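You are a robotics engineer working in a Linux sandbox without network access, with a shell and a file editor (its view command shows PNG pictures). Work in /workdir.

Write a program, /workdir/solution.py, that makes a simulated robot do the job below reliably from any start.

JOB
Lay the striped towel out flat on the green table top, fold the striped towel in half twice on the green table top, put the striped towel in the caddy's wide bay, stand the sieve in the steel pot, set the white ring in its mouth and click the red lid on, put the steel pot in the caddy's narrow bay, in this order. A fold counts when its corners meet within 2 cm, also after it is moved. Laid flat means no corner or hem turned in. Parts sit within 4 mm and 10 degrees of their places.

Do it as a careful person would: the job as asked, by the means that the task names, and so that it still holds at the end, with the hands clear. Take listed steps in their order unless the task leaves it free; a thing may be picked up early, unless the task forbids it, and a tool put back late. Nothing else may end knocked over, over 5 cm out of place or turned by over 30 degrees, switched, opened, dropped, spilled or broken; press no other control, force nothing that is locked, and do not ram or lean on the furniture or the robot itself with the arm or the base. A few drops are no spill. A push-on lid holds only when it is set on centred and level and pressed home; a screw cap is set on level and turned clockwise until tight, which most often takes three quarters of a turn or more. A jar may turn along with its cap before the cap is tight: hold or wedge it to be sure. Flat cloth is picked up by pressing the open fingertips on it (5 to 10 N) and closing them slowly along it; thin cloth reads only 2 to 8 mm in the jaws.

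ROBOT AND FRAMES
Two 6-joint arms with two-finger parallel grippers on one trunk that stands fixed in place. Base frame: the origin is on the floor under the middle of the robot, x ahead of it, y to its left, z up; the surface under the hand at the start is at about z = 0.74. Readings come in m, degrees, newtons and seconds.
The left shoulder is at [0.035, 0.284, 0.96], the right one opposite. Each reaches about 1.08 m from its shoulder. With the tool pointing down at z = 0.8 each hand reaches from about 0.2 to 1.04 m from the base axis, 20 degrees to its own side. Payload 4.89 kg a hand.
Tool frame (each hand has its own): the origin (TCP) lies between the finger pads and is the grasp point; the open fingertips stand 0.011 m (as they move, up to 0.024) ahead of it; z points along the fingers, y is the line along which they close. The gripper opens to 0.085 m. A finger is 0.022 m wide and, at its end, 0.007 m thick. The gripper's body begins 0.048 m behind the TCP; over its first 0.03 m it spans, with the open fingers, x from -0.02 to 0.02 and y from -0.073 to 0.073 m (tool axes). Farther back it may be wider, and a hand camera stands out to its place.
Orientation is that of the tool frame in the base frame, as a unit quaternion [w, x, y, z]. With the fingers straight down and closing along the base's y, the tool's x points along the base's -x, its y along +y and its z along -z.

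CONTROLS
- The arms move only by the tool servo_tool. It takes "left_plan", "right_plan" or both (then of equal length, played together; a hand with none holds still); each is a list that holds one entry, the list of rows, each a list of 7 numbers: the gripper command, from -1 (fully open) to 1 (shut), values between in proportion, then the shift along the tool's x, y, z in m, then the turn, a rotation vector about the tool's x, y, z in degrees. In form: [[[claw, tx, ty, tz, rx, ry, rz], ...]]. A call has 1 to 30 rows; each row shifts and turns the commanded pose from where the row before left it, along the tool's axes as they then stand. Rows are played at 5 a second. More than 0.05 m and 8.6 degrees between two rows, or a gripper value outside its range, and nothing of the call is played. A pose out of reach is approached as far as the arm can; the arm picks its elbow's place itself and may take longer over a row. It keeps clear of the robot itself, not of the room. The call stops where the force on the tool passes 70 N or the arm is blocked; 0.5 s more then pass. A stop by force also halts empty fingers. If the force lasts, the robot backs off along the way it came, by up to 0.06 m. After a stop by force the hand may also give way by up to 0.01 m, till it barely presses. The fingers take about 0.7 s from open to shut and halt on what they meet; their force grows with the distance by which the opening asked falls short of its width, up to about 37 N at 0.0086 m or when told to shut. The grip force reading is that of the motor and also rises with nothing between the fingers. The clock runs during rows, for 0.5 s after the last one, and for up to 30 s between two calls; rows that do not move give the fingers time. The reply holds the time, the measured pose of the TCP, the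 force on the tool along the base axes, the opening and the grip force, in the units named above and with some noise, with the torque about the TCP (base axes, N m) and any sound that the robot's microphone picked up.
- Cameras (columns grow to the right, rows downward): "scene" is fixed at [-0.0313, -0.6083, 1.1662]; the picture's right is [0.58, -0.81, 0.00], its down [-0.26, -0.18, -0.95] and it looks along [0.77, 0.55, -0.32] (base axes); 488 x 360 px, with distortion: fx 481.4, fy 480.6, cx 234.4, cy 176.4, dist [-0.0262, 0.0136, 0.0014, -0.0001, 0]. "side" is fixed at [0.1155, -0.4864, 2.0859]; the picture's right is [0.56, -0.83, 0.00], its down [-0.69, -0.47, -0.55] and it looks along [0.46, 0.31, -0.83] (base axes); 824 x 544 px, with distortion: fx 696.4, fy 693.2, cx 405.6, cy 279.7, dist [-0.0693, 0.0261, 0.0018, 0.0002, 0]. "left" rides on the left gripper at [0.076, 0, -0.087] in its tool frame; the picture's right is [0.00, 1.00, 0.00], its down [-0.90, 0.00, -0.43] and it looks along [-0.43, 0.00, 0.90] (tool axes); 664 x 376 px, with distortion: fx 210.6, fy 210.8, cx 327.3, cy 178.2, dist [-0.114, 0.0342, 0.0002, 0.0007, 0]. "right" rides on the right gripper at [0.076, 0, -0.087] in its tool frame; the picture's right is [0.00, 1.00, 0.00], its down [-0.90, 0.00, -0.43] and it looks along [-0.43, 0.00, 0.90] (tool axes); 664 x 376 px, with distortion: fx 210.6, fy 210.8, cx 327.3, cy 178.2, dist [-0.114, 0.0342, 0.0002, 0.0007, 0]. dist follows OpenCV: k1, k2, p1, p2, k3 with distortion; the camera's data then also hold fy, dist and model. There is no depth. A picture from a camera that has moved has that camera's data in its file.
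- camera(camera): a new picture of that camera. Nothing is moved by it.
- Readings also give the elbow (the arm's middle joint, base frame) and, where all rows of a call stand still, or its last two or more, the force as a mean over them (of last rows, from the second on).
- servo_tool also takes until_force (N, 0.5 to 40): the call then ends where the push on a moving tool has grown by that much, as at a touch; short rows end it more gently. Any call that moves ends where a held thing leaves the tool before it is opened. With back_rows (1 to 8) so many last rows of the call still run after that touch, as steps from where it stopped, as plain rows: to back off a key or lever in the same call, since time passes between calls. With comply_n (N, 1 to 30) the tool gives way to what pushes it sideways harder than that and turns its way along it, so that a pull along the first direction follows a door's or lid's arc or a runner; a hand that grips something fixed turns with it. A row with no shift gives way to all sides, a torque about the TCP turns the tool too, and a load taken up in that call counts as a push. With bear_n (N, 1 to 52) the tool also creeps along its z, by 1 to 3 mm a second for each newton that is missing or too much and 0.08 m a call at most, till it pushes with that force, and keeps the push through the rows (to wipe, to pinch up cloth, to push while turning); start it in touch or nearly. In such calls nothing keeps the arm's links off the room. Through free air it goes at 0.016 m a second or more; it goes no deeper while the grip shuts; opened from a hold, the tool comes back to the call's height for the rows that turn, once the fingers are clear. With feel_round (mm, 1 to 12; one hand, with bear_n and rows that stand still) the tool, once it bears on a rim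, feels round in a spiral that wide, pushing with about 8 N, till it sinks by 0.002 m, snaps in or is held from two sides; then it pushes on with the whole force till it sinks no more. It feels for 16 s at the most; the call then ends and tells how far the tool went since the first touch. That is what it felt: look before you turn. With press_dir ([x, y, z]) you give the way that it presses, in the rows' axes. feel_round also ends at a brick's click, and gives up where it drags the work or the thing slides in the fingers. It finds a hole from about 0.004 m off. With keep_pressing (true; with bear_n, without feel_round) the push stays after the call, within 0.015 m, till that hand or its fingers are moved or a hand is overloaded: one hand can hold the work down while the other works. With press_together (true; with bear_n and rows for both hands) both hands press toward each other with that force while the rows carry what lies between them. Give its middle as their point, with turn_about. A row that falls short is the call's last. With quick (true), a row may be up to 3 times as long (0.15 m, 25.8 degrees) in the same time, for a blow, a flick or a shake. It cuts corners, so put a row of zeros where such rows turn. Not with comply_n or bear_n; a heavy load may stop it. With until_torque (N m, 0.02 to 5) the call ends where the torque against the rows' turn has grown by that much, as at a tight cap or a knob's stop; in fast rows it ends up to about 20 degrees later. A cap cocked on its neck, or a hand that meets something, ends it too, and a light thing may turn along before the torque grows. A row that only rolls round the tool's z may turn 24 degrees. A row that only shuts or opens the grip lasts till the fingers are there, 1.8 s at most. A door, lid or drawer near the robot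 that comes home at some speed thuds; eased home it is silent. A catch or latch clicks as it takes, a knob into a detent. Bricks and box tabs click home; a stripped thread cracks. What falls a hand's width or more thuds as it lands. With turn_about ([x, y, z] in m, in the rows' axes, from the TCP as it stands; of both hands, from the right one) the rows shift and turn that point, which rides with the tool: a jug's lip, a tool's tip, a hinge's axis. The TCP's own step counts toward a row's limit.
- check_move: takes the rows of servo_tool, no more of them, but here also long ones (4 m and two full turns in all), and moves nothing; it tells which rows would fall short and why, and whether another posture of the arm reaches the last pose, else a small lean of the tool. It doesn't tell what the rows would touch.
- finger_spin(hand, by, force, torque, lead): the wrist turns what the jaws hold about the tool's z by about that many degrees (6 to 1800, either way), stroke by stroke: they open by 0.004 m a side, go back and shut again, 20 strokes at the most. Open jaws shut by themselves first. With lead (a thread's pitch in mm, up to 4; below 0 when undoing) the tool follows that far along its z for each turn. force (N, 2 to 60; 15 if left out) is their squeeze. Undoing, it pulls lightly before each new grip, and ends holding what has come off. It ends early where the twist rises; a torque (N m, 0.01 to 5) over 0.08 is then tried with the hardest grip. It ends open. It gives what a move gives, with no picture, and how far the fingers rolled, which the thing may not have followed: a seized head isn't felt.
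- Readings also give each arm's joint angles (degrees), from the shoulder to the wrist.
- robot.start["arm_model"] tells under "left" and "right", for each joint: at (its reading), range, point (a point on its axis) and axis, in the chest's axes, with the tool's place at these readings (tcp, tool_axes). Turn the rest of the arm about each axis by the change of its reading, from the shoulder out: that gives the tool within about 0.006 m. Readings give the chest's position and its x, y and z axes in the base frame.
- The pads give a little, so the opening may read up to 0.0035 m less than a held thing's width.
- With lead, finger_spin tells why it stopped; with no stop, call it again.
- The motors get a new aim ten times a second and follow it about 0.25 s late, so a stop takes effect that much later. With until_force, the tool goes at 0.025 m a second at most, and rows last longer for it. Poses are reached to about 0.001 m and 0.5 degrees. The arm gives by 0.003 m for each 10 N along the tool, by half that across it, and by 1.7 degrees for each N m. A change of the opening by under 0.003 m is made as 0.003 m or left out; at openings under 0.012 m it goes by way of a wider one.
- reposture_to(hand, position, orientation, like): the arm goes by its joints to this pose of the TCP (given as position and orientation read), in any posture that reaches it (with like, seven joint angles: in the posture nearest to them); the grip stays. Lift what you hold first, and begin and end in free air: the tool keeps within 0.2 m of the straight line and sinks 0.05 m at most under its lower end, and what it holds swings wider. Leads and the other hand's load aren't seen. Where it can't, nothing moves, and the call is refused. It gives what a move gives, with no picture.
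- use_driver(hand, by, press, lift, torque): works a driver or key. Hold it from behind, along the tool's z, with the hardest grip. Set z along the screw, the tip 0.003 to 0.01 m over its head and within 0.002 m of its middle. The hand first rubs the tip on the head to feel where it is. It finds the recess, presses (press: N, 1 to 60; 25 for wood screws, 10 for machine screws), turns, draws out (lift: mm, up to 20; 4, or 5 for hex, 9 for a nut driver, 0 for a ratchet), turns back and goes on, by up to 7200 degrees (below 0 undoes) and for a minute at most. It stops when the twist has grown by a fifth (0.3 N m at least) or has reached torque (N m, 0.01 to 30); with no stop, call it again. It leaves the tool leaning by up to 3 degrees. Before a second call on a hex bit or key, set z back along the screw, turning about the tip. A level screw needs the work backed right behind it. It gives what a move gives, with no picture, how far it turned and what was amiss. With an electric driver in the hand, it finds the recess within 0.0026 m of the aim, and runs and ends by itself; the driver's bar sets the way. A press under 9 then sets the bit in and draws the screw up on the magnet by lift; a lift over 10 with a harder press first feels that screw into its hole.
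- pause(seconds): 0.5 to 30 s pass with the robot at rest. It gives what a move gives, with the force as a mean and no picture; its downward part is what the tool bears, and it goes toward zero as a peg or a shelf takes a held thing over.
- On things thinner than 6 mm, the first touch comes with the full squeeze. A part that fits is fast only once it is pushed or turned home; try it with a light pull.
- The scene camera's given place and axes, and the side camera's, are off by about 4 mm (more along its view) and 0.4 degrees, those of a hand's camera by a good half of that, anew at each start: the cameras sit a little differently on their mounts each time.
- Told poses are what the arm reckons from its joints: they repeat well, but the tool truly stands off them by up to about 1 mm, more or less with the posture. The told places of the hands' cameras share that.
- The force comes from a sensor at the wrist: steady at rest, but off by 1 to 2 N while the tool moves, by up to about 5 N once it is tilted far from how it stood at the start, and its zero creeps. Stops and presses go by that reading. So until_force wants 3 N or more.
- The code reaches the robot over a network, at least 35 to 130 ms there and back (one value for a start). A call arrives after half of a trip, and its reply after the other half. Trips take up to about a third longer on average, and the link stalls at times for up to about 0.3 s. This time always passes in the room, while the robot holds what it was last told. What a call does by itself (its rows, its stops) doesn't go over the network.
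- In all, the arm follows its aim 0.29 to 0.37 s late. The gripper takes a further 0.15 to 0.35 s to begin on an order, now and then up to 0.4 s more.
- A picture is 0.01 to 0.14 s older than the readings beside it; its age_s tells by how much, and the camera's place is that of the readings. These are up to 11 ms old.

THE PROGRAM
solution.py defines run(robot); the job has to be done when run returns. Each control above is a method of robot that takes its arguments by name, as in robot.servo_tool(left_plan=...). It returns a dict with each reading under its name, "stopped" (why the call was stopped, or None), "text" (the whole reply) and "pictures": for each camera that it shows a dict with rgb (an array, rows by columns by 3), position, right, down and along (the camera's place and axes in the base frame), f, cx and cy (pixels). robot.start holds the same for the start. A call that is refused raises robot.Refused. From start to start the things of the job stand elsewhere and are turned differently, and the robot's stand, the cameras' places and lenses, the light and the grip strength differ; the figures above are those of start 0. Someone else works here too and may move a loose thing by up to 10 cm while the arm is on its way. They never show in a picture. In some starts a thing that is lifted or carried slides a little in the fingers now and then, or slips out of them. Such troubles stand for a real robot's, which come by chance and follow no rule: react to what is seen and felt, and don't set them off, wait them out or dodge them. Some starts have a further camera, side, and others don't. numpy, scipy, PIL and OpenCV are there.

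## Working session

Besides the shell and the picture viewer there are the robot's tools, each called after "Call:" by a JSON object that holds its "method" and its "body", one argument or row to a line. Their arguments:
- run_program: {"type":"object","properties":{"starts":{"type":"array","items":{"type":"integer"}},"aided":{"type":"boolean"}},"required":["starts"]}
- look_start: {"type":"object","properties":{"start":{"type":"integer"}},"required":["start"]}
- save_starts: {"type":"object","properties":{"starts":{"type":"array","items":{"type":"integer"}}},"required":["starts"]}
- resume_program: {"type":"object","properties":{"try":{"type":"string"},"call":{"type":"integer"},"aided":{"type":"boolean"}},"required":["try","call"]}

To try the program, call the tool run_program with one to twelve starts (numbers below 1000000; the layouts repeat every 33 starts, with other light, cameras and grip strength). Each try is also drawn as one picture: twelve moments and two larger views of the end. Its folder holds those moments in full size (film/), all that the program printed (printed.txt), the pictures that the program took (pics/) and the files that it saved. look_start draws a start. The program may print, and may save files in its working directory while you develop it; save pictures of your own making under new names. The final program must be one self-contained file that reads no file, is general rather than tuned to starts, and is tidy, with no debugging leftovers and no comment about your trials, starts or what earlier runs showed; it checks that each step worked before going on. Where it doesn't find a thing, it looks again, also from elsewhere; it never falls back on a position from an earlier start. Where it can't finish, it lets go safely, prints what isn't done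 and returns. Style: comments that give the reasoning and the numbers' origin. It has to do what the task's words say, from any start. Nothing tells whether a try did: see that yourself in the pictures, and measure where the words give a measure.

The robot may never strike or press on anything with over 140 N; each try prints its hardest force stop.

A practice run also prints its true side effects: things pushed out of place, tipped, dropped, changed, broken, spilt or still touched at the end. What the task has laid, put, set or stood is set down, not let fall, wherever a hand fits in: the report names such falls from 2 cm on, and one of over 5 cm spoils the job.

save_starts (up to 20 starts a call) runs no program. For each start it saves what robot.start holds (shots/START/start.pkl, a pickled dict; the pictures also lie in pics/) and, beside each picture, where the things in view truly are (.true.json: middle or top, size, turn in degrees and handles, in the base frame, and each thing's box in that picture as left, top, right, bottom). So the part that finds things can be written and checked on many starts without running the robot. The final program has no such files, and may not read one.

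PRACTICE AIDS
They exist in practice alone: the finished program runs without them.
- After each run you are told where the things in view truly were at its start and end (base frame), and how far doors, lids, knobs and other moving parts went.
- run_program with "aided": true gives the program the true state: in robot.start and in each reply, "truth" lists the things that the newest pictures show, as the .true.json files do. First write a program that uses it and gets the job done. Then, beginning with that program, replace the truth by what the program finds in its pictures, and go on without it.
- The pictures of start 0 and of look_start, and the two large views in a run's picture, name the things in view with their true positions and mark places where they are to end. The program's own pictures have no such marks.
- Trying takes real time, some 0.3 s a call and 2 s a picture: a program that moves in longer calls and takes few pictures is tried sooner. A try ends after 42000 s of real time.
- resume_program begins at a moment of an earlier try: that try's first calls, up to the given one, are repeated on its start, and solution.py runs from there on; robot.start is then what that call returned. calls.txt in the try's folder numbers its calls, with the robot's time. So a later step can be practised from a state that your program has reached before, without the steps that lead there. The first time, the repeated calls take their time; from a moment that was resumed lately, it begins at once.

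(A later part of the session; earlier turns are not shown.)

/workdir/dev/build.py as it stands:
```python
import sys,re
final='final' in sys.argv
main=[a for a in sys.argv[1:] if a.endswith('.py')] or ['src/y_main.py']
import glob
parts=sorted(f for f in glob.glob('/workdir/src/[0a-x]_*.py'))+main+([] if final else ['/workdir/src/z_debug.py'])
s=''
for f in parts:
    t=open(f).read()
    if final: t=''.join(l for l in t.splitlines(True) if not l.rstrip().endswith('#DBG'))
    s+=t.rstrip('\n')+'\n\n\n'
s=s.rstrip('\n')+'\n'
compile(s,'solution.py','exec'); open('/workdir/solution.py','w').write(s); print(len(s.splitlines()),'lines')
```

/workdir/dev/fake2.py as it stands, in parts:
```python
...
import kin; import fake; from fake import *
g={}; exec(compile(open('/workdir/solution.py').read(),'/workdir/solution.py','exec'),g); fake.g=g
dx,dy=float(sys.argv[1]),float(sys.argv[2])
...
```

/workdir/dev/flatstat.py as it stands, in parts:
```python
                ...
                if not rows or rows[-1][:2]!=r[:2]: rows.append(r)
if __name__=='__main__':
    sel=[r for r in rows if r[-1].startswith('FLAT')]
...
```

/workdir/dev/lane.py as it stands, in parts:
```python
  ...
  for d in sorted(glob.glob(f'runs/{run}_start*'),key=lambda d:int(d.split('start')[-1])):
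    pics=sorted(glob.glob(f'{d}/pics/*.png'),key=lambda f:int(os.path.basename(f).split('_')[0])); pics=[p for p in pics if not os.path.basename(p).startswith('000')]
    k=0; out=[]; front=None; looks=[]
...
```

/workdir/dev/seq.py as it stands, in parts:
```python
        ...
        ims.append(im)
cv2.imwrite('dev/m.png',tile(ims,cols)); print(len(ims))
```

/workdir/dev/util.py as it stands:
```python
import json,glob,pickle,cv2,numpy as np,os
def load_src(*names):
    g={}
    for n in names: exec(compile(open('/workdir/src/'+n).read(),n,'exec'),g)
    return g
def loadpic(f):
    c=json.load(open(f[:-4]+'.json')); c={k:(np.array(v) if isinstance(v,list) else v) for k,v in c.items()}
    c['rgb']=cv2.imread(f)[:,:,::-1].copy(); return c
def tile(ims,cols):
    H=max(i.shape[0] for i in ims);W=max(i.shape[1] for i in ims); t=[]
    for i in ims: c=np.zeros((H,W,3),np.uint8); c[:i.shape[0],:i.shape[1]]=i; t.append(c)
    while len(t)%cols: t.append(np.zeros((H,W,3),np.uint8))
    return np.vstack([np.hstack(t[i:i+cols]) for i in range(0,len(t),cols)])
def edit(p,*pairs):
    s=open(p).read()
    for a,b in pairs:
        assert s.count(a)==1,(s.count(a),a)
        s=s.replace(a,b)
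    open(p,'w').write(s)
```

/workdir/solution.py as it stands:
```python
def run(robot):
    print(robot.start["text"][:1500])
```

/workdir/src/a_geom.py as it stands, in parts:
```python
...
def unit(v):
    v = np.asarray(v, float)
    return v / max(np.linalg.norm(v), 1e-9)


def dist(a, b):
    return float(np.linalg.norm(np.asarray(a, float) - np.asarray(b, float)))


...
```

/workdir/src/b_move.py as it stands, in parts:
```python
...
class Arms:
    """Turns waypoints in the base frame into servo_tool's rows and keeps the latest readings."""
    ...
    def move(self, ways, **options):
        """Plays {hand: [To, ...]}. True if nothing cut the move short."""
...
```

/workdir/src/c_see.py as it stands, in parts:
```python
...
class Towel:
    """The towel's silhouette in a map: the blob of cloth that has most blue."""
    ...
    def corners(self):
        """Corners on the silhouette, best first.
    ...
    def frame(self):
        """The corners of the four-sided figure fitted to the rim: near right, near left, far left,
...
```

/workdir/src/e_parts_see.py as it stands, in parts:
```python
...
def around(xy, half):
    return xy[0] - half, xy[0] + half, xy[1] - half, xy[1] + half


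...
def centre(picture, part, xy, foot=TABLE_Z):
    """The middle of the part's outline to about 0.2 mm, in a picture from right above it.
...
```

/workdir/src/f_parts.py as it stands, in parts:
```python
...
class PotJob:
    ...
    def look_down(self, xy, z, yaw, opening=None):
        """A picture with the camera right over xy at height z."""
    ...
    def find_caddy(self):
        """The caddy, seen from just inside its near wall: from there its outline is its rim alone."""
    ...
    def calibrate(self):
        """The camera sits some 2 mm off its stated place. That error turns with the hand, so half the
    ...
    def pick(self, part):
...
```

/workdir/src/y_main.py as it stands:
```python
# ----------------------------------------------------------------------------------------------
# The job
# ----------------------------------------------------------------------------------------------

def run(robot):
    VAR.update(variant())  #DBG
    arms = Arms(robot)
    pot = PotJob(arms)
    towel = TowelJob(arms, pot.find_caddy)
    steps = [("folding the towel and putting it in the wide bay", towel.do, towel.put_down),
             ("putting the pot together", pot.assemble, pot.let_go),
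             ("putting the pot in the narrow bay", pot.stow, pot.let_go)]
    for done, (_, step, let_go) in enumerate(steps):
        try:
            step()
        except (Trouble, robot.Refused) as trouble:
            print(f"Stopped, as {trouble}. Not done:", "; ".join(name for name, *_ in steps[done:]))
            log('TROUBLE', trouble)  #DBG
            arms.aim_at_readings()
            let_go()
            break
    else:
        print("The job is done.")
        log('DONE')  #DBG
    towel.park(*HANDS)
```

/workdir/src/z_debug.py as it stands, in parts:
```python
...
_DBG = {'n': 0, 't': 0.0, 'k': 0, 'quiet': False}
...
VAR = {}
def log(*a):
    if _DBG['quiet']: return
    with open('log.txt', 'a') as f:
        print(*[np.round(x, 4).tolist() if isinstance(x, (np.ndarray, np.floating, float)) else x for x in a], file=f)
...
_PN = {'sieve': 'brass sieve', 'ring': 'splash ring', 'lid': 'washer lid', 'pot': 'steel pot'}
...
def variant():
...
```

```bash
cd /workdir; cp dev/final_038.py solution.py; grep -l "held thing" runs/*/log.txt | while read f; do grep -B1 -A0 "held thing" $f | grep -v "^--" | cut -c1-170 | sed "s|^|$(basename $(dirname $f)) |"; done | tail -60
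```

```text
005_start22 [33] t=76.8 +2.8 8 rows {'bear_n': 7} | l [0.8202, 0.2915, 0.7655] e=[1.4, 1.6, 1.2] F=[-0.3, 0.6, 6.8] w=0.0018 | r [0.8841, -0.0298, 0.7657] e=[1.2, -1.7, 1.3] F=[0.6, 
005_start22 [34] t=78.5 +1.7 10 rows  | l [0.8798, 0.3013, 0.9287] e=[-148.1, -25.9, -126.3] F=[0.3, 0.1, -0.3] w=0.0007 | r [0.9249, -0.0198, 0.9281] e=[-103.0, -22.6, -126.9] F=[0.
005_start26 [23] t=49.4 +2.9 11 rows {'bear_n': 7} | l [0.771, 0.3838, 0.7653] e=[-1.1, -0.2, 1.5] F=[-1.5, -1.6, 7.8] w=0.0016
005_start26 [24] t=54.0 +4.6 30 rows  | l [0.7587, 0.1054, 1.2361] e=[1.6, -456.6, 253.5] F=[0.2, -0.4, -0.5] w=0.0 !! stopped in row 19 (left hand): the held thing left the tool; th
005_start5 [37] t=85.8 +3.5 12 rows  | l [0.9846, 0.3293, 1.0529] e=[-0.6, 0.7, -2.1] F=[-0.4, -0.6, 0.2] w=0.0028 | r [0.9838, 0.0095, 1.0541] e=[-1.4, 0.1, -0.9] F=[-0.8, -0.6, 0.
005_start5 [38] t=89.4 +3.6 14 rows  | l [0.6594, 0.328, 0.7669] e=[-0.8, -0.6, -1.1] F=[0.5, 0.3, 0.2] w=0.0028 | r [0.6591, 0.0105, 0.7676] e=[-1.1, 1.1, -0.4] F=[0.7, -0.1, 2.2] 
019_start3 [51] t=117.0 +3.4 10 rows {'bear_n': 7} | l [0.7734, 0.3998, 0.7658] e=[0.1, 0.2, 3.0] F=[-1.2, 0.1, 8.7] w=0.0088
019_start3 [52] t=118.4 +1.4 29 rows  | l [0.7728, 0.4003, 0.9285] e=[13.9, -93.7, -34.1] F=[0.0, -0.2, -0.4] w=0.0 !! stopped in row 4 (left hand): the held thing left the tool; th
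020_start1 [32] t=71.8 +3.1 10 rows {'bear_n': 7} | l [0.8694, 0.4395, 0.7667] e=[0.3, -0.5, 3.9] F=[1.2, -1.6, 7.2] w=0.002
020_start1 [33] t=75.3 +3.5 30 rows  | l [0.7737, 0.1356, 1.1813] e=[30.7, -320.4, 278.7] F=[-0.2, 0.3, 0.2] w=0.0008 !! stopped in row 14 (left hand): the held thing left the tool;
020_start12 [57] t=134.7 +3.1 10 rows {'bear_n': 7} | l [0.6795, 0.1725, 0.7655] e=[1.8, -0.1, 2.7] F=[0.6, -2.0, 7.4] w=0.0019
020_start12 [58] t=138.6 +3.9 30 rows  | l [0.7377, 0.0502, 1.2264] e=[-7.3, -405.8, 323.8] F=[0.0, -0.3, 0.0] w=0.0 !! stopped in row 17 (left hand): the held thing left the tool; t
020_start22 [78] t=185.9 +3.1 10 rows {'bear_n': 7} | l [0.909, 0.3781, 0.7666] e=[2.2, -0.2, 2.4] F=[2.3, -0.3, 6.7] w=0.0063 | r [0.9138, -0.0182, 0.7656] e=[1.9, 2.5, -1.0] F=[5.2
020_start22 [79] t=187.2 +1.3 9 rows  | l [0.9075, 0.3783, 0.8422] e=[154.5, 4.6, -221.5] F=[-0.2, -0.1, 0.0] w=0.0 | r [0.9124, -0.0176, 0.8419] e=[159.4, -3.9, -221.8] F=[2.2, 1.5,
020_start4 [50] t=118.7 +1.5 3 rows  | r [0.8418, 0.0141, 0.7644] e=[-1.2, -1.1, -2.8] F=[-0.3, -0.3, 0.3] w=0.0446
020_start4 [51] t=120.5 +1.8 10 rows {'bear_n': 7} | r [0.8411, 0.0142, 0.7632] e=[20.1, 0.1, 0.0] F=[-0.2, -0.1, 0.1] w=0.0356 !! stopped in row 3 (right hand): the held thing left
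020_start6 [14] t=27.7 +2.5 9 rows  | l [0.7001, 0.3648, 1.0599] e=[-0.9, -0.7, -3.8] F=[0.2, -0.5, 0.0] w=0.0023 | r [0.7002, 0.0991, 1.0622] e=[-0.8, 0.6, -1.5] F=[0.5, -1.3, 0.3]
020_start6 [15] t=30.9 +3.2 3 rows {'until_force': 3} | l [0.7002, 0.433, 1.0601] e=[-0.8, -24.0, -3.6] F=[0.0, -0.5, 0.0] w=0.0023 | r [0.7001, 0.0312, 1.0615] e=[-0.9, 24.2, -2.2]
021_start1 [22] t=47.1 +1.3 3 rows  | l [0.8598, 0.3804, 0.7675] e=[-0.0, -0.7, 0.2] F=[-0.5, -0.1, -0.2] w=0.0396 | r [0.8559, 0.0026, 0.7669] e=[-0.6, 0.1, -0.4] F=[0.3, -0.1, 0.5
021_start1 [23] t=49.0 +1.9 10 rows {'bear_n': 7} | l [0.8605, 0.3803, 0.7642] e=[20.7, -1.0, 0.9] F=[-1.2, -0.2, 2.1] w=0.032 | r [0.8554, 0.0029, 0.7657] e=[18.9, 0.2, 2.4] F=[-0.
021_start26 [63] t=104.0 +3.1 10 rows {'bear_n': 7} | l [0.6059, 0.0653, 0.7651] e=[1.1, -0.2, 2.3] F=[1.2, -1.6, 6.4] w=0.0019
021_start26 [64] t=107.2 +3.2 30 rows  | l [0.6445, 0.0741, 1.0304] e=[-103.0, -437.9, 127.8] F=[-0.2, -0.8, -0.5] w=0.0003 !! stopped in row 13 (left hand): the held thing left the 
021_start4 [114] t=206.1 +3.2 10 rows {'bear_n': 7} | l [0.6065, -0.0194, 0.7649] e=[2.4, 0.3, 2.1] F=[0.8, -1.1, 6.7] w=0.0013
021_start4 [115] t=210.8 +4.7 30 rows  | l [0.6746, -0.017, 1.1006] e=[-72.9, -421.0, 198.0] F=[-0.6, 0.1, -0.5] w=0.0 !! stopped in row 20 (left hand): the held thing left the tool
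024_start1 [32] t=68.3 +1.3 3 rows  | l [0.8864, 0.4154, 0.7634] e=[-2.1, 0.3, -3.9] F=[-0.4, -0.1, -0.3] w=0.0404 | r [0.7017, 0.0986, 0.7655] e=[-1.7, 0.1, -1.8] F=[0.1, -0.4, 0.0
024_start1 [33] t=70.0 +1.7 10 rows {'bear_n': 7} | l [0.887, 0.4153, 0.7644] e=[-18.7, 10.3, 1.1] F=[0.0, -0.1, 0.9] w=0.0316 | r [0.7032, 0.0982, 0.7654] e=[-17.5, 9.8, 2.1] F=[0.
024_start22 [51] t=111.7 +3.0 10 rows {'bear_n': 7} | l [0.9153, 0.3287, 0.7664] e=[-0.2, 0.7, 3.1] F=[1.6, 0.5, 7.0] w=0.0032 | r [0.975, -0.0564, 0.7667] e=[0.9, 1.1, 1.3] F=[4.0, 
024_start22 [52] t=113.9 +2.2 10 rows  | l [0.832, 0.3275, 0.9612] e=[79.0, -0.4, -102.5] F=[0.5, 0.2, -0.3] w=0.0032 | r [0.8608, -0.0528, 0.9593] e=[107.8, -2.9, -104.4] F=[1.1, 0.
024_start4 [14] t=27.7 +3.2 10 rows {'bear_n': 7} | r [0.6964, 0.1053, 0.7681] e=[0.9, 0.9, 5.3] F=[1.6, 0.6, 7.2] w=0.0033
024_start4 [15] t=29.2 +1.5 9 rows  | l [0.7402, 0.4027, 0.9014] e=[37.2, 112.8, -162.3] F=[-0.1, 0.1, 0.3] w=0.0017 | r [0.6951, 0.1026, 0.8584] e=[-7.9, 114.5, -205.3] F=[0.2, -0.
024_start6    TRUE [[0.581, 0.201, 0.745], [0.599, 0.205, 0.748], [0.585, 0.202, 0.738], [0.592, 0.199, 0.743]] open 0.26 top 0.764 d01,23,03,12,02,13 [19, 9, 11, 17, 8, 10]
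024_start6 [110] t=177.1 +1.5 30 rows  | r [0.5894, 0.1466, 0.7732] e=[-402.7, 300.6, -267.5] F=[0.6, 1.1, 0.5] w=0.0 !! stopped in row 5 (right hand): the held thing left the tool;
024_start9 [49] t=119.4 +2.6 9 rows  | l [0.7014, 0.3319, 1.0609] e=[-1.6, 1.5, -2.8] F=[-0.2, -0.1, -0.1] w=0.0037 | r [0.7021, -0.0409, 1.0618] e=[-0.9, -0.5, -1.9] F=[-0.2, 0.5, 
024_start9 [50] t=121.4 +2.0 1 rows {'until_force': 3} | l [0.7012, 0.3671, 1.061] e=[-1.8, -2.9, -2.7] F=[-0.3, -0.3, -0.2] w=0.0 | r [0.7026, -0.0762, 1.0625] e=[-0.4, 3.8, -1.2] 
025_start215 [404] t=783.2 +1.4 3 rows  | l [0.689, 0.2398, 0.7655] e=[-1.3, -0.7, -1.8] F=[0.2, 0.9, 1.3] w=0.0399 | r [0.8914, -0.0732, 0.7686] e=[-1.6, 0.3, -1.0] F=[0.0, -0.5, -0.
025_start215 [405] t=785.6 +2.4 10 rows {'bear_n': 7} | l [0.6891, 0.24, 0.7646] e=[-18.0, -11.4, 1.3] F=[0.4, 0.8, 2.5] w=0.0323 | r [0.8924, -0.0731, 0.7659] e=[-17.4, -10.5, 0.3] F
025_start218 [135] t=277.4 +3.3 10 rows {'bear_n': 7} | l [0.8499, 0.3098, 0.7639] e=[1.4, 1.5, 0.6] F=[4.1, 0.4, 6.2] w=0.0036 | r [0.8573, -0.0562, 0.7665] e=[0.7, -0.4, 3.2] F=[2.1
025_start218 [136] t=279.2 +1.8 9 rows  | l [0.8172, 0.3109, 0.9017] e=[110.5, -6.2, -162.0] F=[-0.1, 0.4, 0.0] w=0.0036 | r [0.823, -0.0537, 0.9021] e=[116.2, -6.6, -161.6] F=[0.2, 0
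025_start218 [153] t=326.8 +3.4 8 rows  | l [0.7068, 0.3197, 1.0616] e=[0.0, 0.8, -2.1] F=[-0.1, 0.4, -0.5] w=0.0016 | r [0.7063, -0.0498, 1.0625] e=[-0.4, -0.9, -1.2] F=[-0.3, 0.7, -
025_start218 [154] t=329.4 +2.6 1 rows {'until_force': 3} | l [0.7068, 0.3605, 1.0617] e=[0.0, 0.5, -2.0] F=[0.2, -0.3, -0.2] w=0.0 | r [0.7063, -0.0909, 1.0622] e=[-0.4, -0.9, -1.5] 
026_start232    TRUE [[0.596, 0.094, 0.75], [0.604, 0.093, 0.741], [1.013, 0.157, 0.745], [1.007, 0.148, 0.743]] open 0.52 top 0.754 d01,23,03,12,02,13 [12, 11, 415, 414, 422, 407]
026_start232 [92] t=161.8 +4.3 22 rows  | l [0.7272, 0.173, 0.9093] e=[-62.5, -7.4, 85.8] F=[-1.2, -0.6, 1.4] w=0.0 !! stopped in row 18 (left hand): the held thing left the tool; the
026_start250 [45] t=100.3 +3.0 10 rows {'bear_n': 7} | l [0.7902, 0.2302, 0.7654] e=[-1.1, -0.3, 2.6] F=[-0.9, -2.6, 7.3] w=0.0015
026_start250 [46] t=103.7 +3.4 30 rows  | l [0.7963, 0.0396, 1.1951] e=[-0.7, -368.4, 292.5] F=[0.6, -0.7, -1.7] w=0.0 !! stopped in row 14 (left hand): the held thing left the tool; 
027_start268 [34] t=71.9 +3.1 10 rows {'bear_n': 7} | l [0.8873, 0.2845, 0.7673] e=[2.1, 0.3, 4.0] F=[1.0, -0.9, 6.7] w=0.0073 | r [0.8742, -0.0645, 0.7661] e=[1.4, 0.1, 2.8] F=[1.6, 
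027_start268 [35] t=73.4 +1.5 10 rows  | l [0.8714, 0.2866, 0.8731] e=[168.4, -20.9, -190.6] F=[-0.4, -0.9, 0.1] w=0.0 | r [0.861, -0.063, 0.8731] e=[158.0, -21.5, -190.6] F=[-0.1, 0.
027_start277 [280] t=546.9 +3.1 10 rows {'bear_n': 7} | l [0.7228, 0.2588, 0.7657] e=[-1.7, -1.1, 2.4] F=[-0.6, -1.1, 7.1] w=0.0029 | r [0.9362, -0.0401, 0.7664] e=[1.7, -2.2, 1.0] F=
027_start277 [281] t=548.2 +1.3 10 rows  | l [0.7229, 0.2606, 0.8596] e=[17.2, -71.3, -204.1] F=[0.8, 0.1, -0.4] w=0.0024 | r [0.9337, -0.0406, 0.8539] e=[228.0, 5.3, -209.8] F=[-1.1,
033_start314 [210] t=401.3 +1.9 3 rows  | r [0.6801, -0.2899, 0.8065] e=[-1.6, 0.1, -1.5] F=[-0.2, 0.4, 0.6] w=0.0119
033_start314 [211] t=402.5 +1.2 8 rows {'quick': False} | r [0.6929, -0.2266, 0.8817] e=[-29.0, -144.9, -7.3] F=[0.1, -0.4, 0.9] w=0.0 !! stopped in row 4 (right hand): the held thing
033_start321 [40] t=95.0 +3.3 10 rows {'bear_n': 7} | l [0.8738, 0.3446, 0.7657] e=[0.9, 0.4, 2.9] F=[0.6, -1.8, 7.1] w=0.0012
033_start321 [41] t=98.5 +3.5 30 rows  | l [0.7688, 0.0583, 1.1949] e=[25.8, -345.7, 292.3] F=[0.3, 0.9, 0.4] w=0.0 !! stopped in row 14 (left hand): the held thing left the tool; the
033_start321 [83] t=187.0 +2.2 6 rows  | l [0.7037, 0.3248, 1.0625] e=[-0.3, 1.0, -1.2] F=[-0.6, -0.2, 0.1] w=0.0015 | r [0.7032, -0.0465, 1.0618] e=[-0.8, -0.7, -1.9] F=[0.2, -0.5, -
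033_start321 [84] t=191.2 +4.2 21 rows  | l [0.8316, 0.3239, 0.8152] e=[-57.0, 0.1, 39.5] F=[-0.5, 0.1, 0.6] w=0.0015 | r [0.8301, -0.0468, 0.814] e=[-58.5, -1.0, 38.3] F=[0.1, -0.7, 
033_start325 [7] t=9.7 +3.2 10 rows {'bear_n': 7} | l [0.7444, 0.1384, 0.7667] e=[1.1, -0.5, 3.9] F=[1.0, -1.2, 6.8] w=0.0019
033_start325 [8] t=12.8 +3.1 30 rows  | l [0.7442, 0.0785, 1.0688] e=[-2.8, -329.5, 166.2] F=[0.2, 0.2, 0.4] w=0.0 !! stopped in row 12 (left hand): the held thing left the tool; the 
033_start327 [59] t=141.0 +3.1 10 rows {'bear_n': 7} | l [0.8724, -0.0602, 0.7662] e=[0.1, -0.6, 1.6] F=[1.7, 1.0, 6.6] w=0.0016
033_start327 [60] t=143.5 +2.5 30 rows  | l [0.8357, -0.0482, 1.0268] e=[90.7, -452.2, 124.2] F=[1.1, -1.0, -0.6] w=0.0 !! stopped in row 10 (left hand): the held thing left the tool;
037_start331 [403] t=803.2 +3.9 10 rows {'bear_n': 7} | l [0.7087, 0.2885, 0.7659] e=[-1.5, -0.4, 2.6] F=[-1.0, -2.3, 7.3] w=0.0068 | r [0.9128, -0.0081, 0.7656] e=[-1.6, -2.6, 0.4] F
037_start331 [404] t=805.0 +1.8 11 rows  | l [0.7093, 0.2947, 0.8726] e=[5.3, -82.5, -191.1] F=[0.4, -0.4, 0.2] w=0.0 | r [0.9003, -0.0069, 0.8704] e=[196.3, -11.7, -193.3] F=[0.2, 1.
```

```bash
cd /workdir; cat > dev/p5.py <<'E'
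def run(robot):
    VAR.update(variant()); _DBG['notowel']=True
    arms = Arms(robot); pot = PotJob(arms)
    arms.move({"left":[PARKED["left"]]},quick=True)
    pot.find_caddy(); pot.calibrate()
    down=set()
    for rep in range(3):
      for part in (SIEVE, RING, LID):
        if part in down: continue
        try:
            if not pot.pick(part): log('nopick'); continue
        except Trouble as t: log('DROP',part.name,'lost',t); down.add(part); continue
        step=VAR['step']; now=arms.aim['right'][0]
        goal=np.array([0.69,-0.02 if now[1]<-0.1 else -0.3])+[0.0,0.0]
        goal[0]+= 0.05*(pot.caddy.centre[0]>0.93)
        d=at(unit(goal-now[:2]),0); top=at(now,0.88)
        pot.go(To(top),To(top+step*d),To(top+2*step*d,opening=part.width+0.02),To(top+4*step*d,rows=2),To(rows=4))
        pot.load=None
        pot.look_down(now[:2],TABLE_Z+0.3,0,OPEN)
        t=_DBG['truth'].get(_PN[part.name])
        log('DROP',part.name,step,t and (np.round(1000*(np.array(t['centre'][:2])-now[:2])).tolist(),t['centre'][2],t['tilt']))
        if not t or t['tilt']>20: down.add(part)
E
python3 dev/build.py dev/p5.py; echo 0 > /tmp/ctr; echo '[{"step":0.002},{"step":0.02},{"step":0.04}]' > /tmp/var.json
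```

```text
1901 lines
```

Call:
{"method": "run_program", "body": {
  "starts": [342,343,344,345,346,348],
  "aided": true
}}

```text
start 342: the program ran to its end; ended at 51 s after 36 calls; force stops 0; side effects: washer sieve on the floor; picture: runs/040_start342/film.png
truly, at the start (base frame, m): striped towel middle [0.899, 0.276, 0.76], its own corners [[0.785, 0.215, 0.763], [0.846, 0.284, 0.741], [1.017, 0.368, 0.741], [0.942, 0.212, 0.746]], 22% lying open; green table top top [0.875, 0.2, 0.74], turned -90.0 degrees; caddy's wide bay top [0.905, -0.163, 0.745], turned -90.0 degrees; steel pot middle [0.728, -0.068, 0.768], turned -144.0 degrees; brass sieve middle [0.688, -0.161, 0.764], turned 74.0 degrees; splash ring middle [0.673, -0.23, 0.747], turned 97.0 degrees; washer lid middle [0.699, -0.32, 0.75], turned -58.0 degrees; caddy's narrow bay top [0.905, -0.29, 0.745], turned -90.0 degrees
truly, at the end (base frame, m): 
truly, parts that move: door lever turns from 0 (shut) to 40 (open) degrees: -0 at the start, -0 to -0 on the way, -0 at the end

start 343: the program ran to its end; ended at 97 s after 71 calls; force stops 0; side effects: washer lid on the floor; picture: runs/040_start343/film.png
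truly, at the start (base frame, m): striped towel middle [0.903, 0.219, 0.758], its own corners [[0.786, 0.174, 0.768], [0.857, 0.221, 0.741], [1.005, 0.266, 0.748], [0.89, 0.315, 0.741]], 24% lying open; green table top top [0.875, 0.15, 0.74], turned -90.0 degrees; caddy's wide bay top [0.905, -0.213, 0.745], turned -90.0 degrees; steel pot middle [0.733, -0.17, 0.768], turned 85.0 degrees; brass sieve middle [0.722, -0.25, 0.764], turned -172.0 degrees; splash ring middle [0.646, -0.184, 0.747], turned -39.0 degrees; washer lid middle [0.682, -0.362, 0.75], turned -2.0 degrees; caddy's narrow bay top [0.905, -0.34, 0.745], turned -90.0 degrees
truly, at the end (base frame, m): striped towel middle [0.903, 0.219, 0.758], its own corners [[0.786, 0.174, 0.768], [0.857, 0.221, 0.741], [1.005, 0.266, 0.748], [0.89, 0.315, 0.741]], 24% lying open; green table top top [0.875, 0.15, 0.74], turned -90.0 degrees; caddy's wide bay top [0.905, -0.213, 0.745], turned -90.0 degrees; steel pot middle [0.709, -0.088, 0.768], turned 83.0 degrees; brass sieve middle [0.734, -0.262, 0.764], turned -171.0 degrees; splash ring middle [0.668, -0.209, 0.747], turned -40.0 degrees; washer lid middle [0.725, -0.333, 0.01], turned 14.0 degrees; caddy's narrow bay top [0.905, -0.34, 0.745], turned -90.0 degrees; wooden caddy middle [0.905, -0.25, 0.756], turned -90.0 degrees; folded yellow t-shirt middle [0.808, 0.548, 0.77], turned -89.0 degrees; folded yellow t-shirt middle [0.803, 0.552, 0.75], turned -91.0 degrees; door lever middle [0.489, 0.772, 1.021], turned to -0.0 degrees (shut 0.0, open 40.0)
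truly, parts that move: door lever turns from 0 (shut) to 40 (open) degrees: -0 at the start, -0 to -0 on the way, -0 at the end

start 344: the program ran to its end; ended at 112 s after 75 calls; force stops 0; side effects: none; picture: runs/040_start344/film.png
truly, at the start (base frame, m): striped towel middle [0.906, 0.208, 0.758], its own corners [[0.772, 0.193, 0.773], [0.868, 0.216, 0.741], [1.013, 0.286, 0.741], [0.92, 0.109, 0.741]], 25% lying open; green table top top [0.875, 0.2, 0.74], turned -90.0 degrees; caddy's wide bay top [0.905, -0.163, 0.745], turned -90.0 degrees; steel pot middle [0.653, -0.066, 0.768], turned 9.0 degrees; brass sieve middle [0.659, -0.139, 0.764], turned 169.0 degrees; splash ring middle [0.731, -0.073, 0.747], turned 84.0 degrees; washer lid middle [0.684, -0.224, 0.75], turned -122.0 degrees; caddy's narrow bay top [0.905, -0.29, 0.745], turned -90.0 degrees
truly, at the end (base frame, m): striped towel middle [0.906, 0.208, 0.758], its own corners [[0.772, 0.193, 0.773], [0.868, 0.216, 0.741], [1.013, 0.286, 0.741], [0.92, 0.109, 0.741]], 25% lying open; green table top top [0.875, 0.2, 0.74], turned -90.0 degrees; caddy's wide bay top [0.905, -0.163, 0.745], turned -90.0 degrees; steel pot middle [0.653, -0.066, 0.768], turned 9.0 degrees; brass sieve middle [0.717, -0.172, 0.753], turned -111.0 degrees; splash ring middle [0.723, -0.07, 0.747], turned 83.0 degrees; washer lid middle [0.684, -0.214, 0.75], turned -122.0 degrees; caddy's narrow bay top [0.905, -0.29, 0.745], turned -90.0 degrees; wooden caddy middle [0.905, -0.2, 0.756], turned -90.0 degrees; folded yellow t-shirt middle [0.808, 0.598, 0.77], turned -89.0 degrees; folded yellow t-shirt middle [0.803, 0.602, 0.75], turned -91.0 degrees
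truly, parts that move: door lever turns from 0 (shut) to 40 (open) degrees: -0 at the start, -0 to -0 on the way, -0 at the end

start 345: the program ran to its end; ended at 95 s after 70 calls; force stops 0; side effects: none; picture: runs/040_start345/film.png
truly, at the start (base frame, m): striped towel middle [0.906, 0.158, 0.758], its own corners [[0.771, 0.143, 0.773], [0.868, 0.166, 0.741], [1.013, 0.236, 0.741], [0.919, 0.059, 0.741]], 25% lying open; green table top top [0.875, 0.15, 0.74], turned -90.0 degrees; caddy's wide bay top [0.905, -0.213, 0.745], turned -90.0 degrees; steel pot middle [0.682, -0.151, 0.768], turned 83.0 degrees; brass sieve middle [0.717, -0.22, 0.764], turned -166.0 degrees; splash ring middle [0.708, -0.293, 0.747], turned -40.0 degrees; washer lid middle [0.681, -0.392, 0.75], turned -157.0 degrees; caddy's narrow bay top [0.905, -0.34, 0.745], turned -90.0 degrees; wooden caddy middle [0.905, -0.25, 0.756], turned -90.0 degrees
truly, at the end (base frame, m): striped towel middle [0.906, 0.158, 0.758], its own corners [[0.771, 0.143, 0.773], [0.868, 0.166, 0.741], [1.013, 0.236, 0.741], [0.919, 0.059, 0.741]], 25% lying open; green table top top [0.875, 0.15, 0.74], turned -90.0 degrees; caddy's wide bay top [0.905, -0.213, 0.745], turned -90.0 degrees; steel pot middle [0.681, -0.151, 0.768], turned 83.0 degrees; brass sieve middle [0.697, -0.088, 0.753], turned -176.0 degrees; splash ring middle [0.693, -0.152, 0.803], turned -72.0 degrees; washer lid middle [0.725, -0.274, 0.75], turned 133.0 degrees; caddy's narrow bay top [0.905, -0.34, 0.745], turned -90.0 degrees; folded yellow t-shirt middle [0.808, 0.548, 0.77], turned -89.0 degrees; folded yellow t-shirt middle [0.803, 0.552, 0.75], turned -91.0 degrees; door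 lever middle [0.489, 0.772, 1.021], turned to -0.0 degrees (shut 0.0, open 40.0)
truly, parts that move: door lever turns from 0 (shut) to 40 (open) degrees: -0 at the start, -0 to -0 on the way, -0 at the end

start 346: the program ran to its end; ended at 89 s after 65 calls; force stops 0; side effects: washer lid on the floor; picture: runs/040_start346/film.png
truly, at the start (base frame, m): striped towel middle [0.852, 0.172, 0.762], its own corners [[0.741, 0.129, 0.749], [0.813, 0.181, 0.741], [0.977, 0.252, 0.741], [0.858, 0.241, 0.741]], 20% lying open; green table top top [0.875, 0.15, 0.74], turned -90.0 degrees; caddy's wide bay top [0.905, -0.213, 0.745], turned -90.0 degrees; steel pot middle [0.709, -0.12, 0.768], turned 140.0 degrees; brass sieve middle [0.723, -0.205, 0.764], turned 48.0 degrees; splash ring middle [0.659, -0.348, 0.747], turned 145.0 degrees; washer lid middle [0.644, -0.24, 0.75], turned -13.0 degrees; caddy's narrow bay top [0.905, -0.34, 0.745], turned -90.0 degrees; wooden caddy middle [0.905, -0.25, 0.756], turned -90.0 degrees
truly, at the end (base frame, m): striped towel middle [0.852, 0.172, 0.762], its own corners [[0.741, 0.129, 0.749], [0.813, 0.181, 0.741], [0.977, 0.252, 0.741], [0.858, 0.241, 0.741]], 20% lying open; green table top top [0.875, 0.15, 0.74], turned -90.0 degrees; caddy's wide bay top [0.905, -0.213, 0.745], turned -90.0 degrees; steel pot middle [0.709, -0.119, 0.768], turned 140.0 degrees; brass sieve middle [0.761, -0.146, 0.753], turned 175.0 degrees; splash ring middle [0.742, -0.341, 0.747], turned -123.0 degrees; washer lid middle [-0.695, -0.535, 0.027], turned 174.0 degrees; caddy's narrow bay top [0.905, -0.34, 0.745], turned -90.0 degrees; wooden caddy middle [0.905, -0.25, 0.756], turned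 -90.0 degrees; folded yellow t-shirt middle [0.808, 0.548, 0.77], turned -89.0 degrees; folded yellow t-shirt middle [0.803, 0.552, 0.75], turned -91.0 degrees
truly, parts that move: door lever turns from 0 (shut) to 40 (open) degrees: -0 at the start, -0 to -0 on the way, -0 at the end

start 348: the program ran to its end; ended at 80 s after 53 calls; force stops 0; side effects: none; picture: runs/040_start348/film.png
truly, at the start (base frame, m): striped towel middle [0.898, 0.148, 0.761], its own corners [[0.793, 0.101, 0.756], [0.859, 0.155, 0.741], [0.994, 0.243, 0.741], [0.903, 0.234, 0.741]], 21% lying open; green table top top [0.925, 0.15, 0.74], turned -90.0 degrees; caddy's wide bay top [0.955, -0.213, 0.745], turned -90.0 degrees; steel pot middle [0.766, -0.176, 0.768], turned -94.0 degrees; brass sieve middle [0.723, -0.299, 0.764], turned -86.0 degrees; splash ring middle [0.698, -0.17, 0.747], turned 175.0 degrees; washer lid middle [0.721, -0.372, 0.75], turned -142.0 degrees; caddy's narrow bay top [0.955, -0.34, 0.745], turned -90.0 degrees; folded yellow t-shirt middle [0.858, 0.548, 0.77], turned -89.0 degrees; folded yellow t-shirt middle [0.853, 0.552, 0.75], turned -91.0 degrees
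truly, at the end (base frame, m): striped towel middle [0.898, 0.148, 0.761], its own corners [[0.793, 0.101, 0.756], [0.859, 0.155, 0.741], [0.994, 0.243, 0.741], [0.903, 0.234, 0.741]], 21% lying open; green table top top [0.925, 0.15, 0.74], turned -90.0 degrees; caddy's wide bay top [0.955, -0.213, 0.745], turned -90.0 degrees; steel pot middle [0.766, -0.174, 0.768], turned -93.0 degrees; brass sieve middle [0.785, -0.213, 0.753], turned -58.0 degrees; splash ring middle [0.75, -0.055, 0.747], turned 173.0 degrees; washer lid middle [0.775, -0.232, 0.764], turned -160.0 degrees; caddy's narrow bay top [0.955, -0.34, 0.745], turned -90.0 degrees; door lever middle [0.539, 0.772, 1.021], turned to -0.0 degrees (shut 0.0, open 40.0); wooden caddy middle [0.955, -0.25, 0.756], turned -90.0 degrees; folded yellow t-shirt middle [0.858, 0.548, 0.77], turned -89.0 degrees; folded yellow t-shirt middle [0.853, 0.552, 0.75], turned -91.0 degrees
truly, parts that move: door lever turns from 0 (shut) to 40 (open) degrees: -0 at the start, -0 to -0 on the way, -0 at the end
```

```bash
cd /workdir; cp dev/final_038.py solution.py; for d in runs/040_*; do echo $d; grep -h "DROP\|nopick" $d/log.txt; done
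```

```text
runs/040_start342
DROP sieve 0.02 ([-35.0, -29.0], 0.753, 108)
DROP ring 0.02 None
DROP lid 0.02 None
runs/040_start343
DROP sieve 0.002 ([16.0, -38.0], 0.764, 0)
DROP ring 0.002 ([5.0, -9.0], 0.747, 0)
DROP lid 0.002 ([44.0, 29.0], 0.01, 180)
DROP sieve 0.002 ([13.0, 10.0], 0.764, 0)
DROP ring 0.002 ([6.0, -10.0], 0.747, 0)
DROP sieve 0.002 ([-13.0, 17.0], 0.764, 0)
DROP ring 0.002 ([15.0, -4.0], 0.747, 0)
runs/040_start344
DROP sieve 0.002 ([1.0, -10.0], 0.764, 0)
DROP ring 0.002 ([3.0, 3.0], 0.747, 0)
DROP lid 0.002 ([-2.0, 1.0], 0.75, 0)
DROP sieve 0.002 ([52.0, -31.0], 0.753, 108)
DROP ring 0.002 ([2.0, -2.0], 0.747, 0)
DROP lid 0.002 ([1.0, 4.0], 0.75, 0)
DROP ring 0.002 ([-9.0, 0.0], 0.747, 0)
DROP lid 0.002 ([4.0, 4.0], 0.75, 0)
runs/040_start345
DROP sieve 0.04 ([21.0, 81.0], 0.764, 0)
DROP ring 0.04 ([-11.0, 61.0], 0.747, 0)
DROP lid 0.04 ([42.0, 120.0], 0.758, 163)
DROP sieve 0.04 ([-41.0, 53.0], 0.753, 108)
DROP ring 0.04 ([-4.0, 80.0], 0.803, 0)
DROP ring lost the ring wasn't found standing on the table
runs/040_start346
DROP sieve 0.02 ([39.0, 59.0], 0.753, 108)
nopick
DROP lid 0.02 ([27.0, 33.0], 0.75, 0)
DROP ring 0.02 ([13.0, -42.0], 0.747, 180)
DROP lid 0.02 ([7.0, 43.0], 0.75, 0)
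DROP lid 0.02 ([-1365.0, -370.0], 0.027, 90)
runs/040_start348
DROP sieve 0.04 ([56.0, 94.0], 0.753, 108)
DROP ring 0.04 ([-5.0, 63.0], 0.747, 0)
DROP lid 0.04 ([54.0, 141.0], 0.764, 37)
DROP ring 0.04 ([62.0, 152.0], 0.747, 0)
DROP ring 0.04 ([-5.0, -96.0], 0.747, 0)
```

```bash
cd /workdir; grep -n -B8 -A22 "held thing" runs/033_start314/log.txt | grep -v "TRUE \[\[" | cut -c1-210; grep -h "^gap " runs/0{13,25,27,33,37}_*/log.txt | grep -v felt | awk '{printf "%s %.0f\n",$2,$3*1000}' | sort | uniq -c | sort -k2,2 -k3,3n | tr '\n' ';'
```

```text
365-[206] cam right
367-centre sieve [0.6794, -0.2906] 0.0196 1.0 0.0001
368-   PART sieve err mm [-0.5, 0.5]
369-[207] t=397.4 +2.3 5 rows  | r [0.679, -0.291, 0.8183] e=[-1.5, -0.5, -1.7] F=[0.2, -0.3, 0.5] w=0.0276
370-[208] t=398.2 +0.8 1 rows  | r [0.6799, -0.29, 0.8194] e=[-1.8, 0.0, -2.0] F=[0.2, -0.2, 0.4] w=0.0276
371-[209] t=399.4 +1.2 1 rows {'until_force': 4} | r [0.6801, -0.2899, 0.8065] e=[-1.6, 0.1, -1.5] F=[-0.1, 0.5, 0.5] w=0.0276
372-[210] t=401.3 +1.9 3 rows  | r [0.6801, -0.2899, 0.8065] e=[-1.6, 0.1, -1.5] F=[-0.2, 0.4, 0.6] w=0.0119
373:[211] t=402.5 +1.2 8 rows {'quick': False} | r [0.6929, -0.2266, 0.8817] e=[-29.0, -144.9, -7.3] F=[0.1, -0.4, 0.9] w=0.0 !! stopped in row 4 (right hand): the held thing left the tool; the commanded pose i
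374-[212] cam right
376-[213] t=406.0 +3.5 13 rows {'quick': False} | r [0.7556, -0.219, 0.9726] e=[-0.4, 1.0, -0.4] F=[0.6, -0.1, -0.1] w=0.0
377-[214] cam right
379-[215] t=409.9 +3.9 13 rows {'quick': False} | r [0.7215, -0.0803, 0.8886] e=[0.0, 1.2, -0.4] F=[0.3, -0.6, 0.2] w=0.0
380-[216] cam right
382-centre pot [0.7205, -0.1576] 0.024 1.0 0.0001
383-   PART pot err mm [-1.3, 0.6]
384-[217] t=411.3 +1.4 1 rows  | r [0.7215, -0.0804, 0.8886] e=[0.0, 1.1, -0.4] F=[0.2, -0.5, 0.2] w=0.0168
385-[218] t=412.6 +1.3 3 rows  | r [0.7211, -0.0804, 0.9185] e=[-0.4, 1.1, -0.1] F=[0.1, -0.3, 0.0] w=0.0168
386-[219] t=413.8 +1.2 3 rows {'quick': True} | r [0.6791, -0.2126, 0.8384] e=[-0.4, 0.9, -0.6] F=[-0.1, 0.1, 0.0] w=0.0168
387-[220] cam right
389-centre sieve [0.6783, -0.2912] 0.0196 1.0 0.0001
390-   PART sieve err mm [-1.6, 0.9]
391-[221] t=416.3 +2.5 5 rows  | r [0.6793, -0.2905, 0.8193] e=[-0.1, 0.6, -0.7] F=[0.2, -0.2, 0.2] w=0.028
392-[222] t=417.5 +1.2 1 rows {'until_force': 4} | r [0.6794, -0.2907, 0.8062] e=[-0.0, 0.4, -0.5] F=[0.2, 0.2, 0.1] w=0.028
393-[223] t=419.4 +1.9 3 rows  | r [0.6794, -0.2907, 0.8062] e=[-0.0, 0.4, -0.5] F=[0.0, 0.2, -0.0] w=0.0115
394-[224] t=421.8 +2.4 8 rows {'quick': False} | r [0.7221, -0.0806, 0.889] e=[0.4, 0.8, 0.0] F=[0.2, -0.1, -0.2] w=0.0115
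395-[225] cam right
      1 lid -2;     11 lid 1;      3 lid 8;     15 lid 9;      9 lid 16;     10 lid 17;      1 ring -2;      3 ring 0;     12 ring -0;      1 ring 1;      2 ring 3;      7 ring 5;     24 ring 6;      4 sieve 5;     37 sieve 6;      8 sieve 7;
```

```bash
cd /workdir; cat > dev/corn.py <<'E'
# corn.py RUN callno...: enlarged corners of a look
import sys; sys.path.insert(0,'dev'); sys.path.insert(0,'.')
from util import *
import importlib.util
sp=importlib.util.spec_from_file_location('S','/workdir/solution.py'); S=importlib.util.module_from_spec(sp); sp.loader.exec_module(S)
if hasattr(S,'_DBG'): S._DBG['quiet']=True
def picfile(d,n):
    cams=[int(l.split()[0]) for l in open(d+'/calls.txt') if 'camera' in l]
    pics=sorted(f for f in glob.glob(d+'/pics/*.png') if '/000_' not in f)
    return pics[cams.index(n)-len(cams)]
if __name__=='__main__':
    ims=[]
    for a in sys.argv[1:]:
        r,n=a.split(':'); p=loadpic(picfile('runs/'+r,int(n))); t=S.Towel(S.Map(p)); cs=t.corners()
        for c in t.frame():
            m=S.Map(p,box=S.around(c+0.03*np.sign(t.centre-c),0.05),cell=0.0005); im=m.rgb[:,:,::-1].copy()
            sc=max([k.score for k in cs if S.dist(k.xy,c)<0.025],default=0)
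            cv2.circle(im,tuple(int(v) for v in ((c-m.origin)/m.cell)[::-1]),3,(0,0,255),1)
            cv2.putText(im,f'{r[-3:]}:{n} s{sc:.2f} m{1000*np.linalg.norm(t.rim-c,axis=1).min():.0f}',(2,100),0,0.45,(0,0,255),1); ims.append(im)
    cv2.imwrite('dev/m.png',tile(ims,8))
E
python3 dev/corn.py 037_start333:68 037_start333:213 037_start333:408 025_start203:27 037_start340:266 037_start340:331 037_start340:351 037_start340:395 037_start331:356 037_start331:365 2>&1 | tail -3; grep -n "cam left" -A3 runs/037_start331/log.txt | grep -B2 "shape? 1 \[0.2[67]" | grep -o "\[[0-9]*\] cam\|shape.*" | paste - - | tail -12
```

```text
    return pics[cams.index(n)-len(cams)]
                ~~~~~~~~~~^^^
ValueError: 365 is not in list
shape? 1 [0.2753, 0.2846, 0.4041, 0.4187] 0.0079 0.0033	shape? 1 [0.2775, 0.2789, 0.4178, 0.418] 0.0048 0.0028
shape? 1 [0.2761, 0.2761, 0.441, 0.441] 0.2128 0.0029	[256] cam
shape? 1 [0.2784, 0.2814, 0.4096, 0.4192] 0.0109 0.0032	shape? 1 [0.2794, 0.2823, 0.416, 0.416] 0.0072 0.003
[383] cam	shape? 1 [0.2674, 0.2814, 0.401, 0.4161] 0.0101 0.0035
shape? 1 [0.2713, 0.2819, 0.3562, 0.3567] 0.0151 0.0031	shape? 1 [0.2738, 0.2778, 0.3543, 0.3731] 0.0405 0.0035
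shape? 1 [0.2756, 0.2787, 0.3585, 0.3603] 0.008 0.003	
```

```bash
cd /workdir; python3 dev/corn.py 037_start333:68 037_start333:213 037_start333:408 025_start203:27 037_start340:266 037_start340:331 037_start340:351 037_start340:395 037_start331:256 037_start331:383 2>&1 | tail -3
```

```text
(no output)
```

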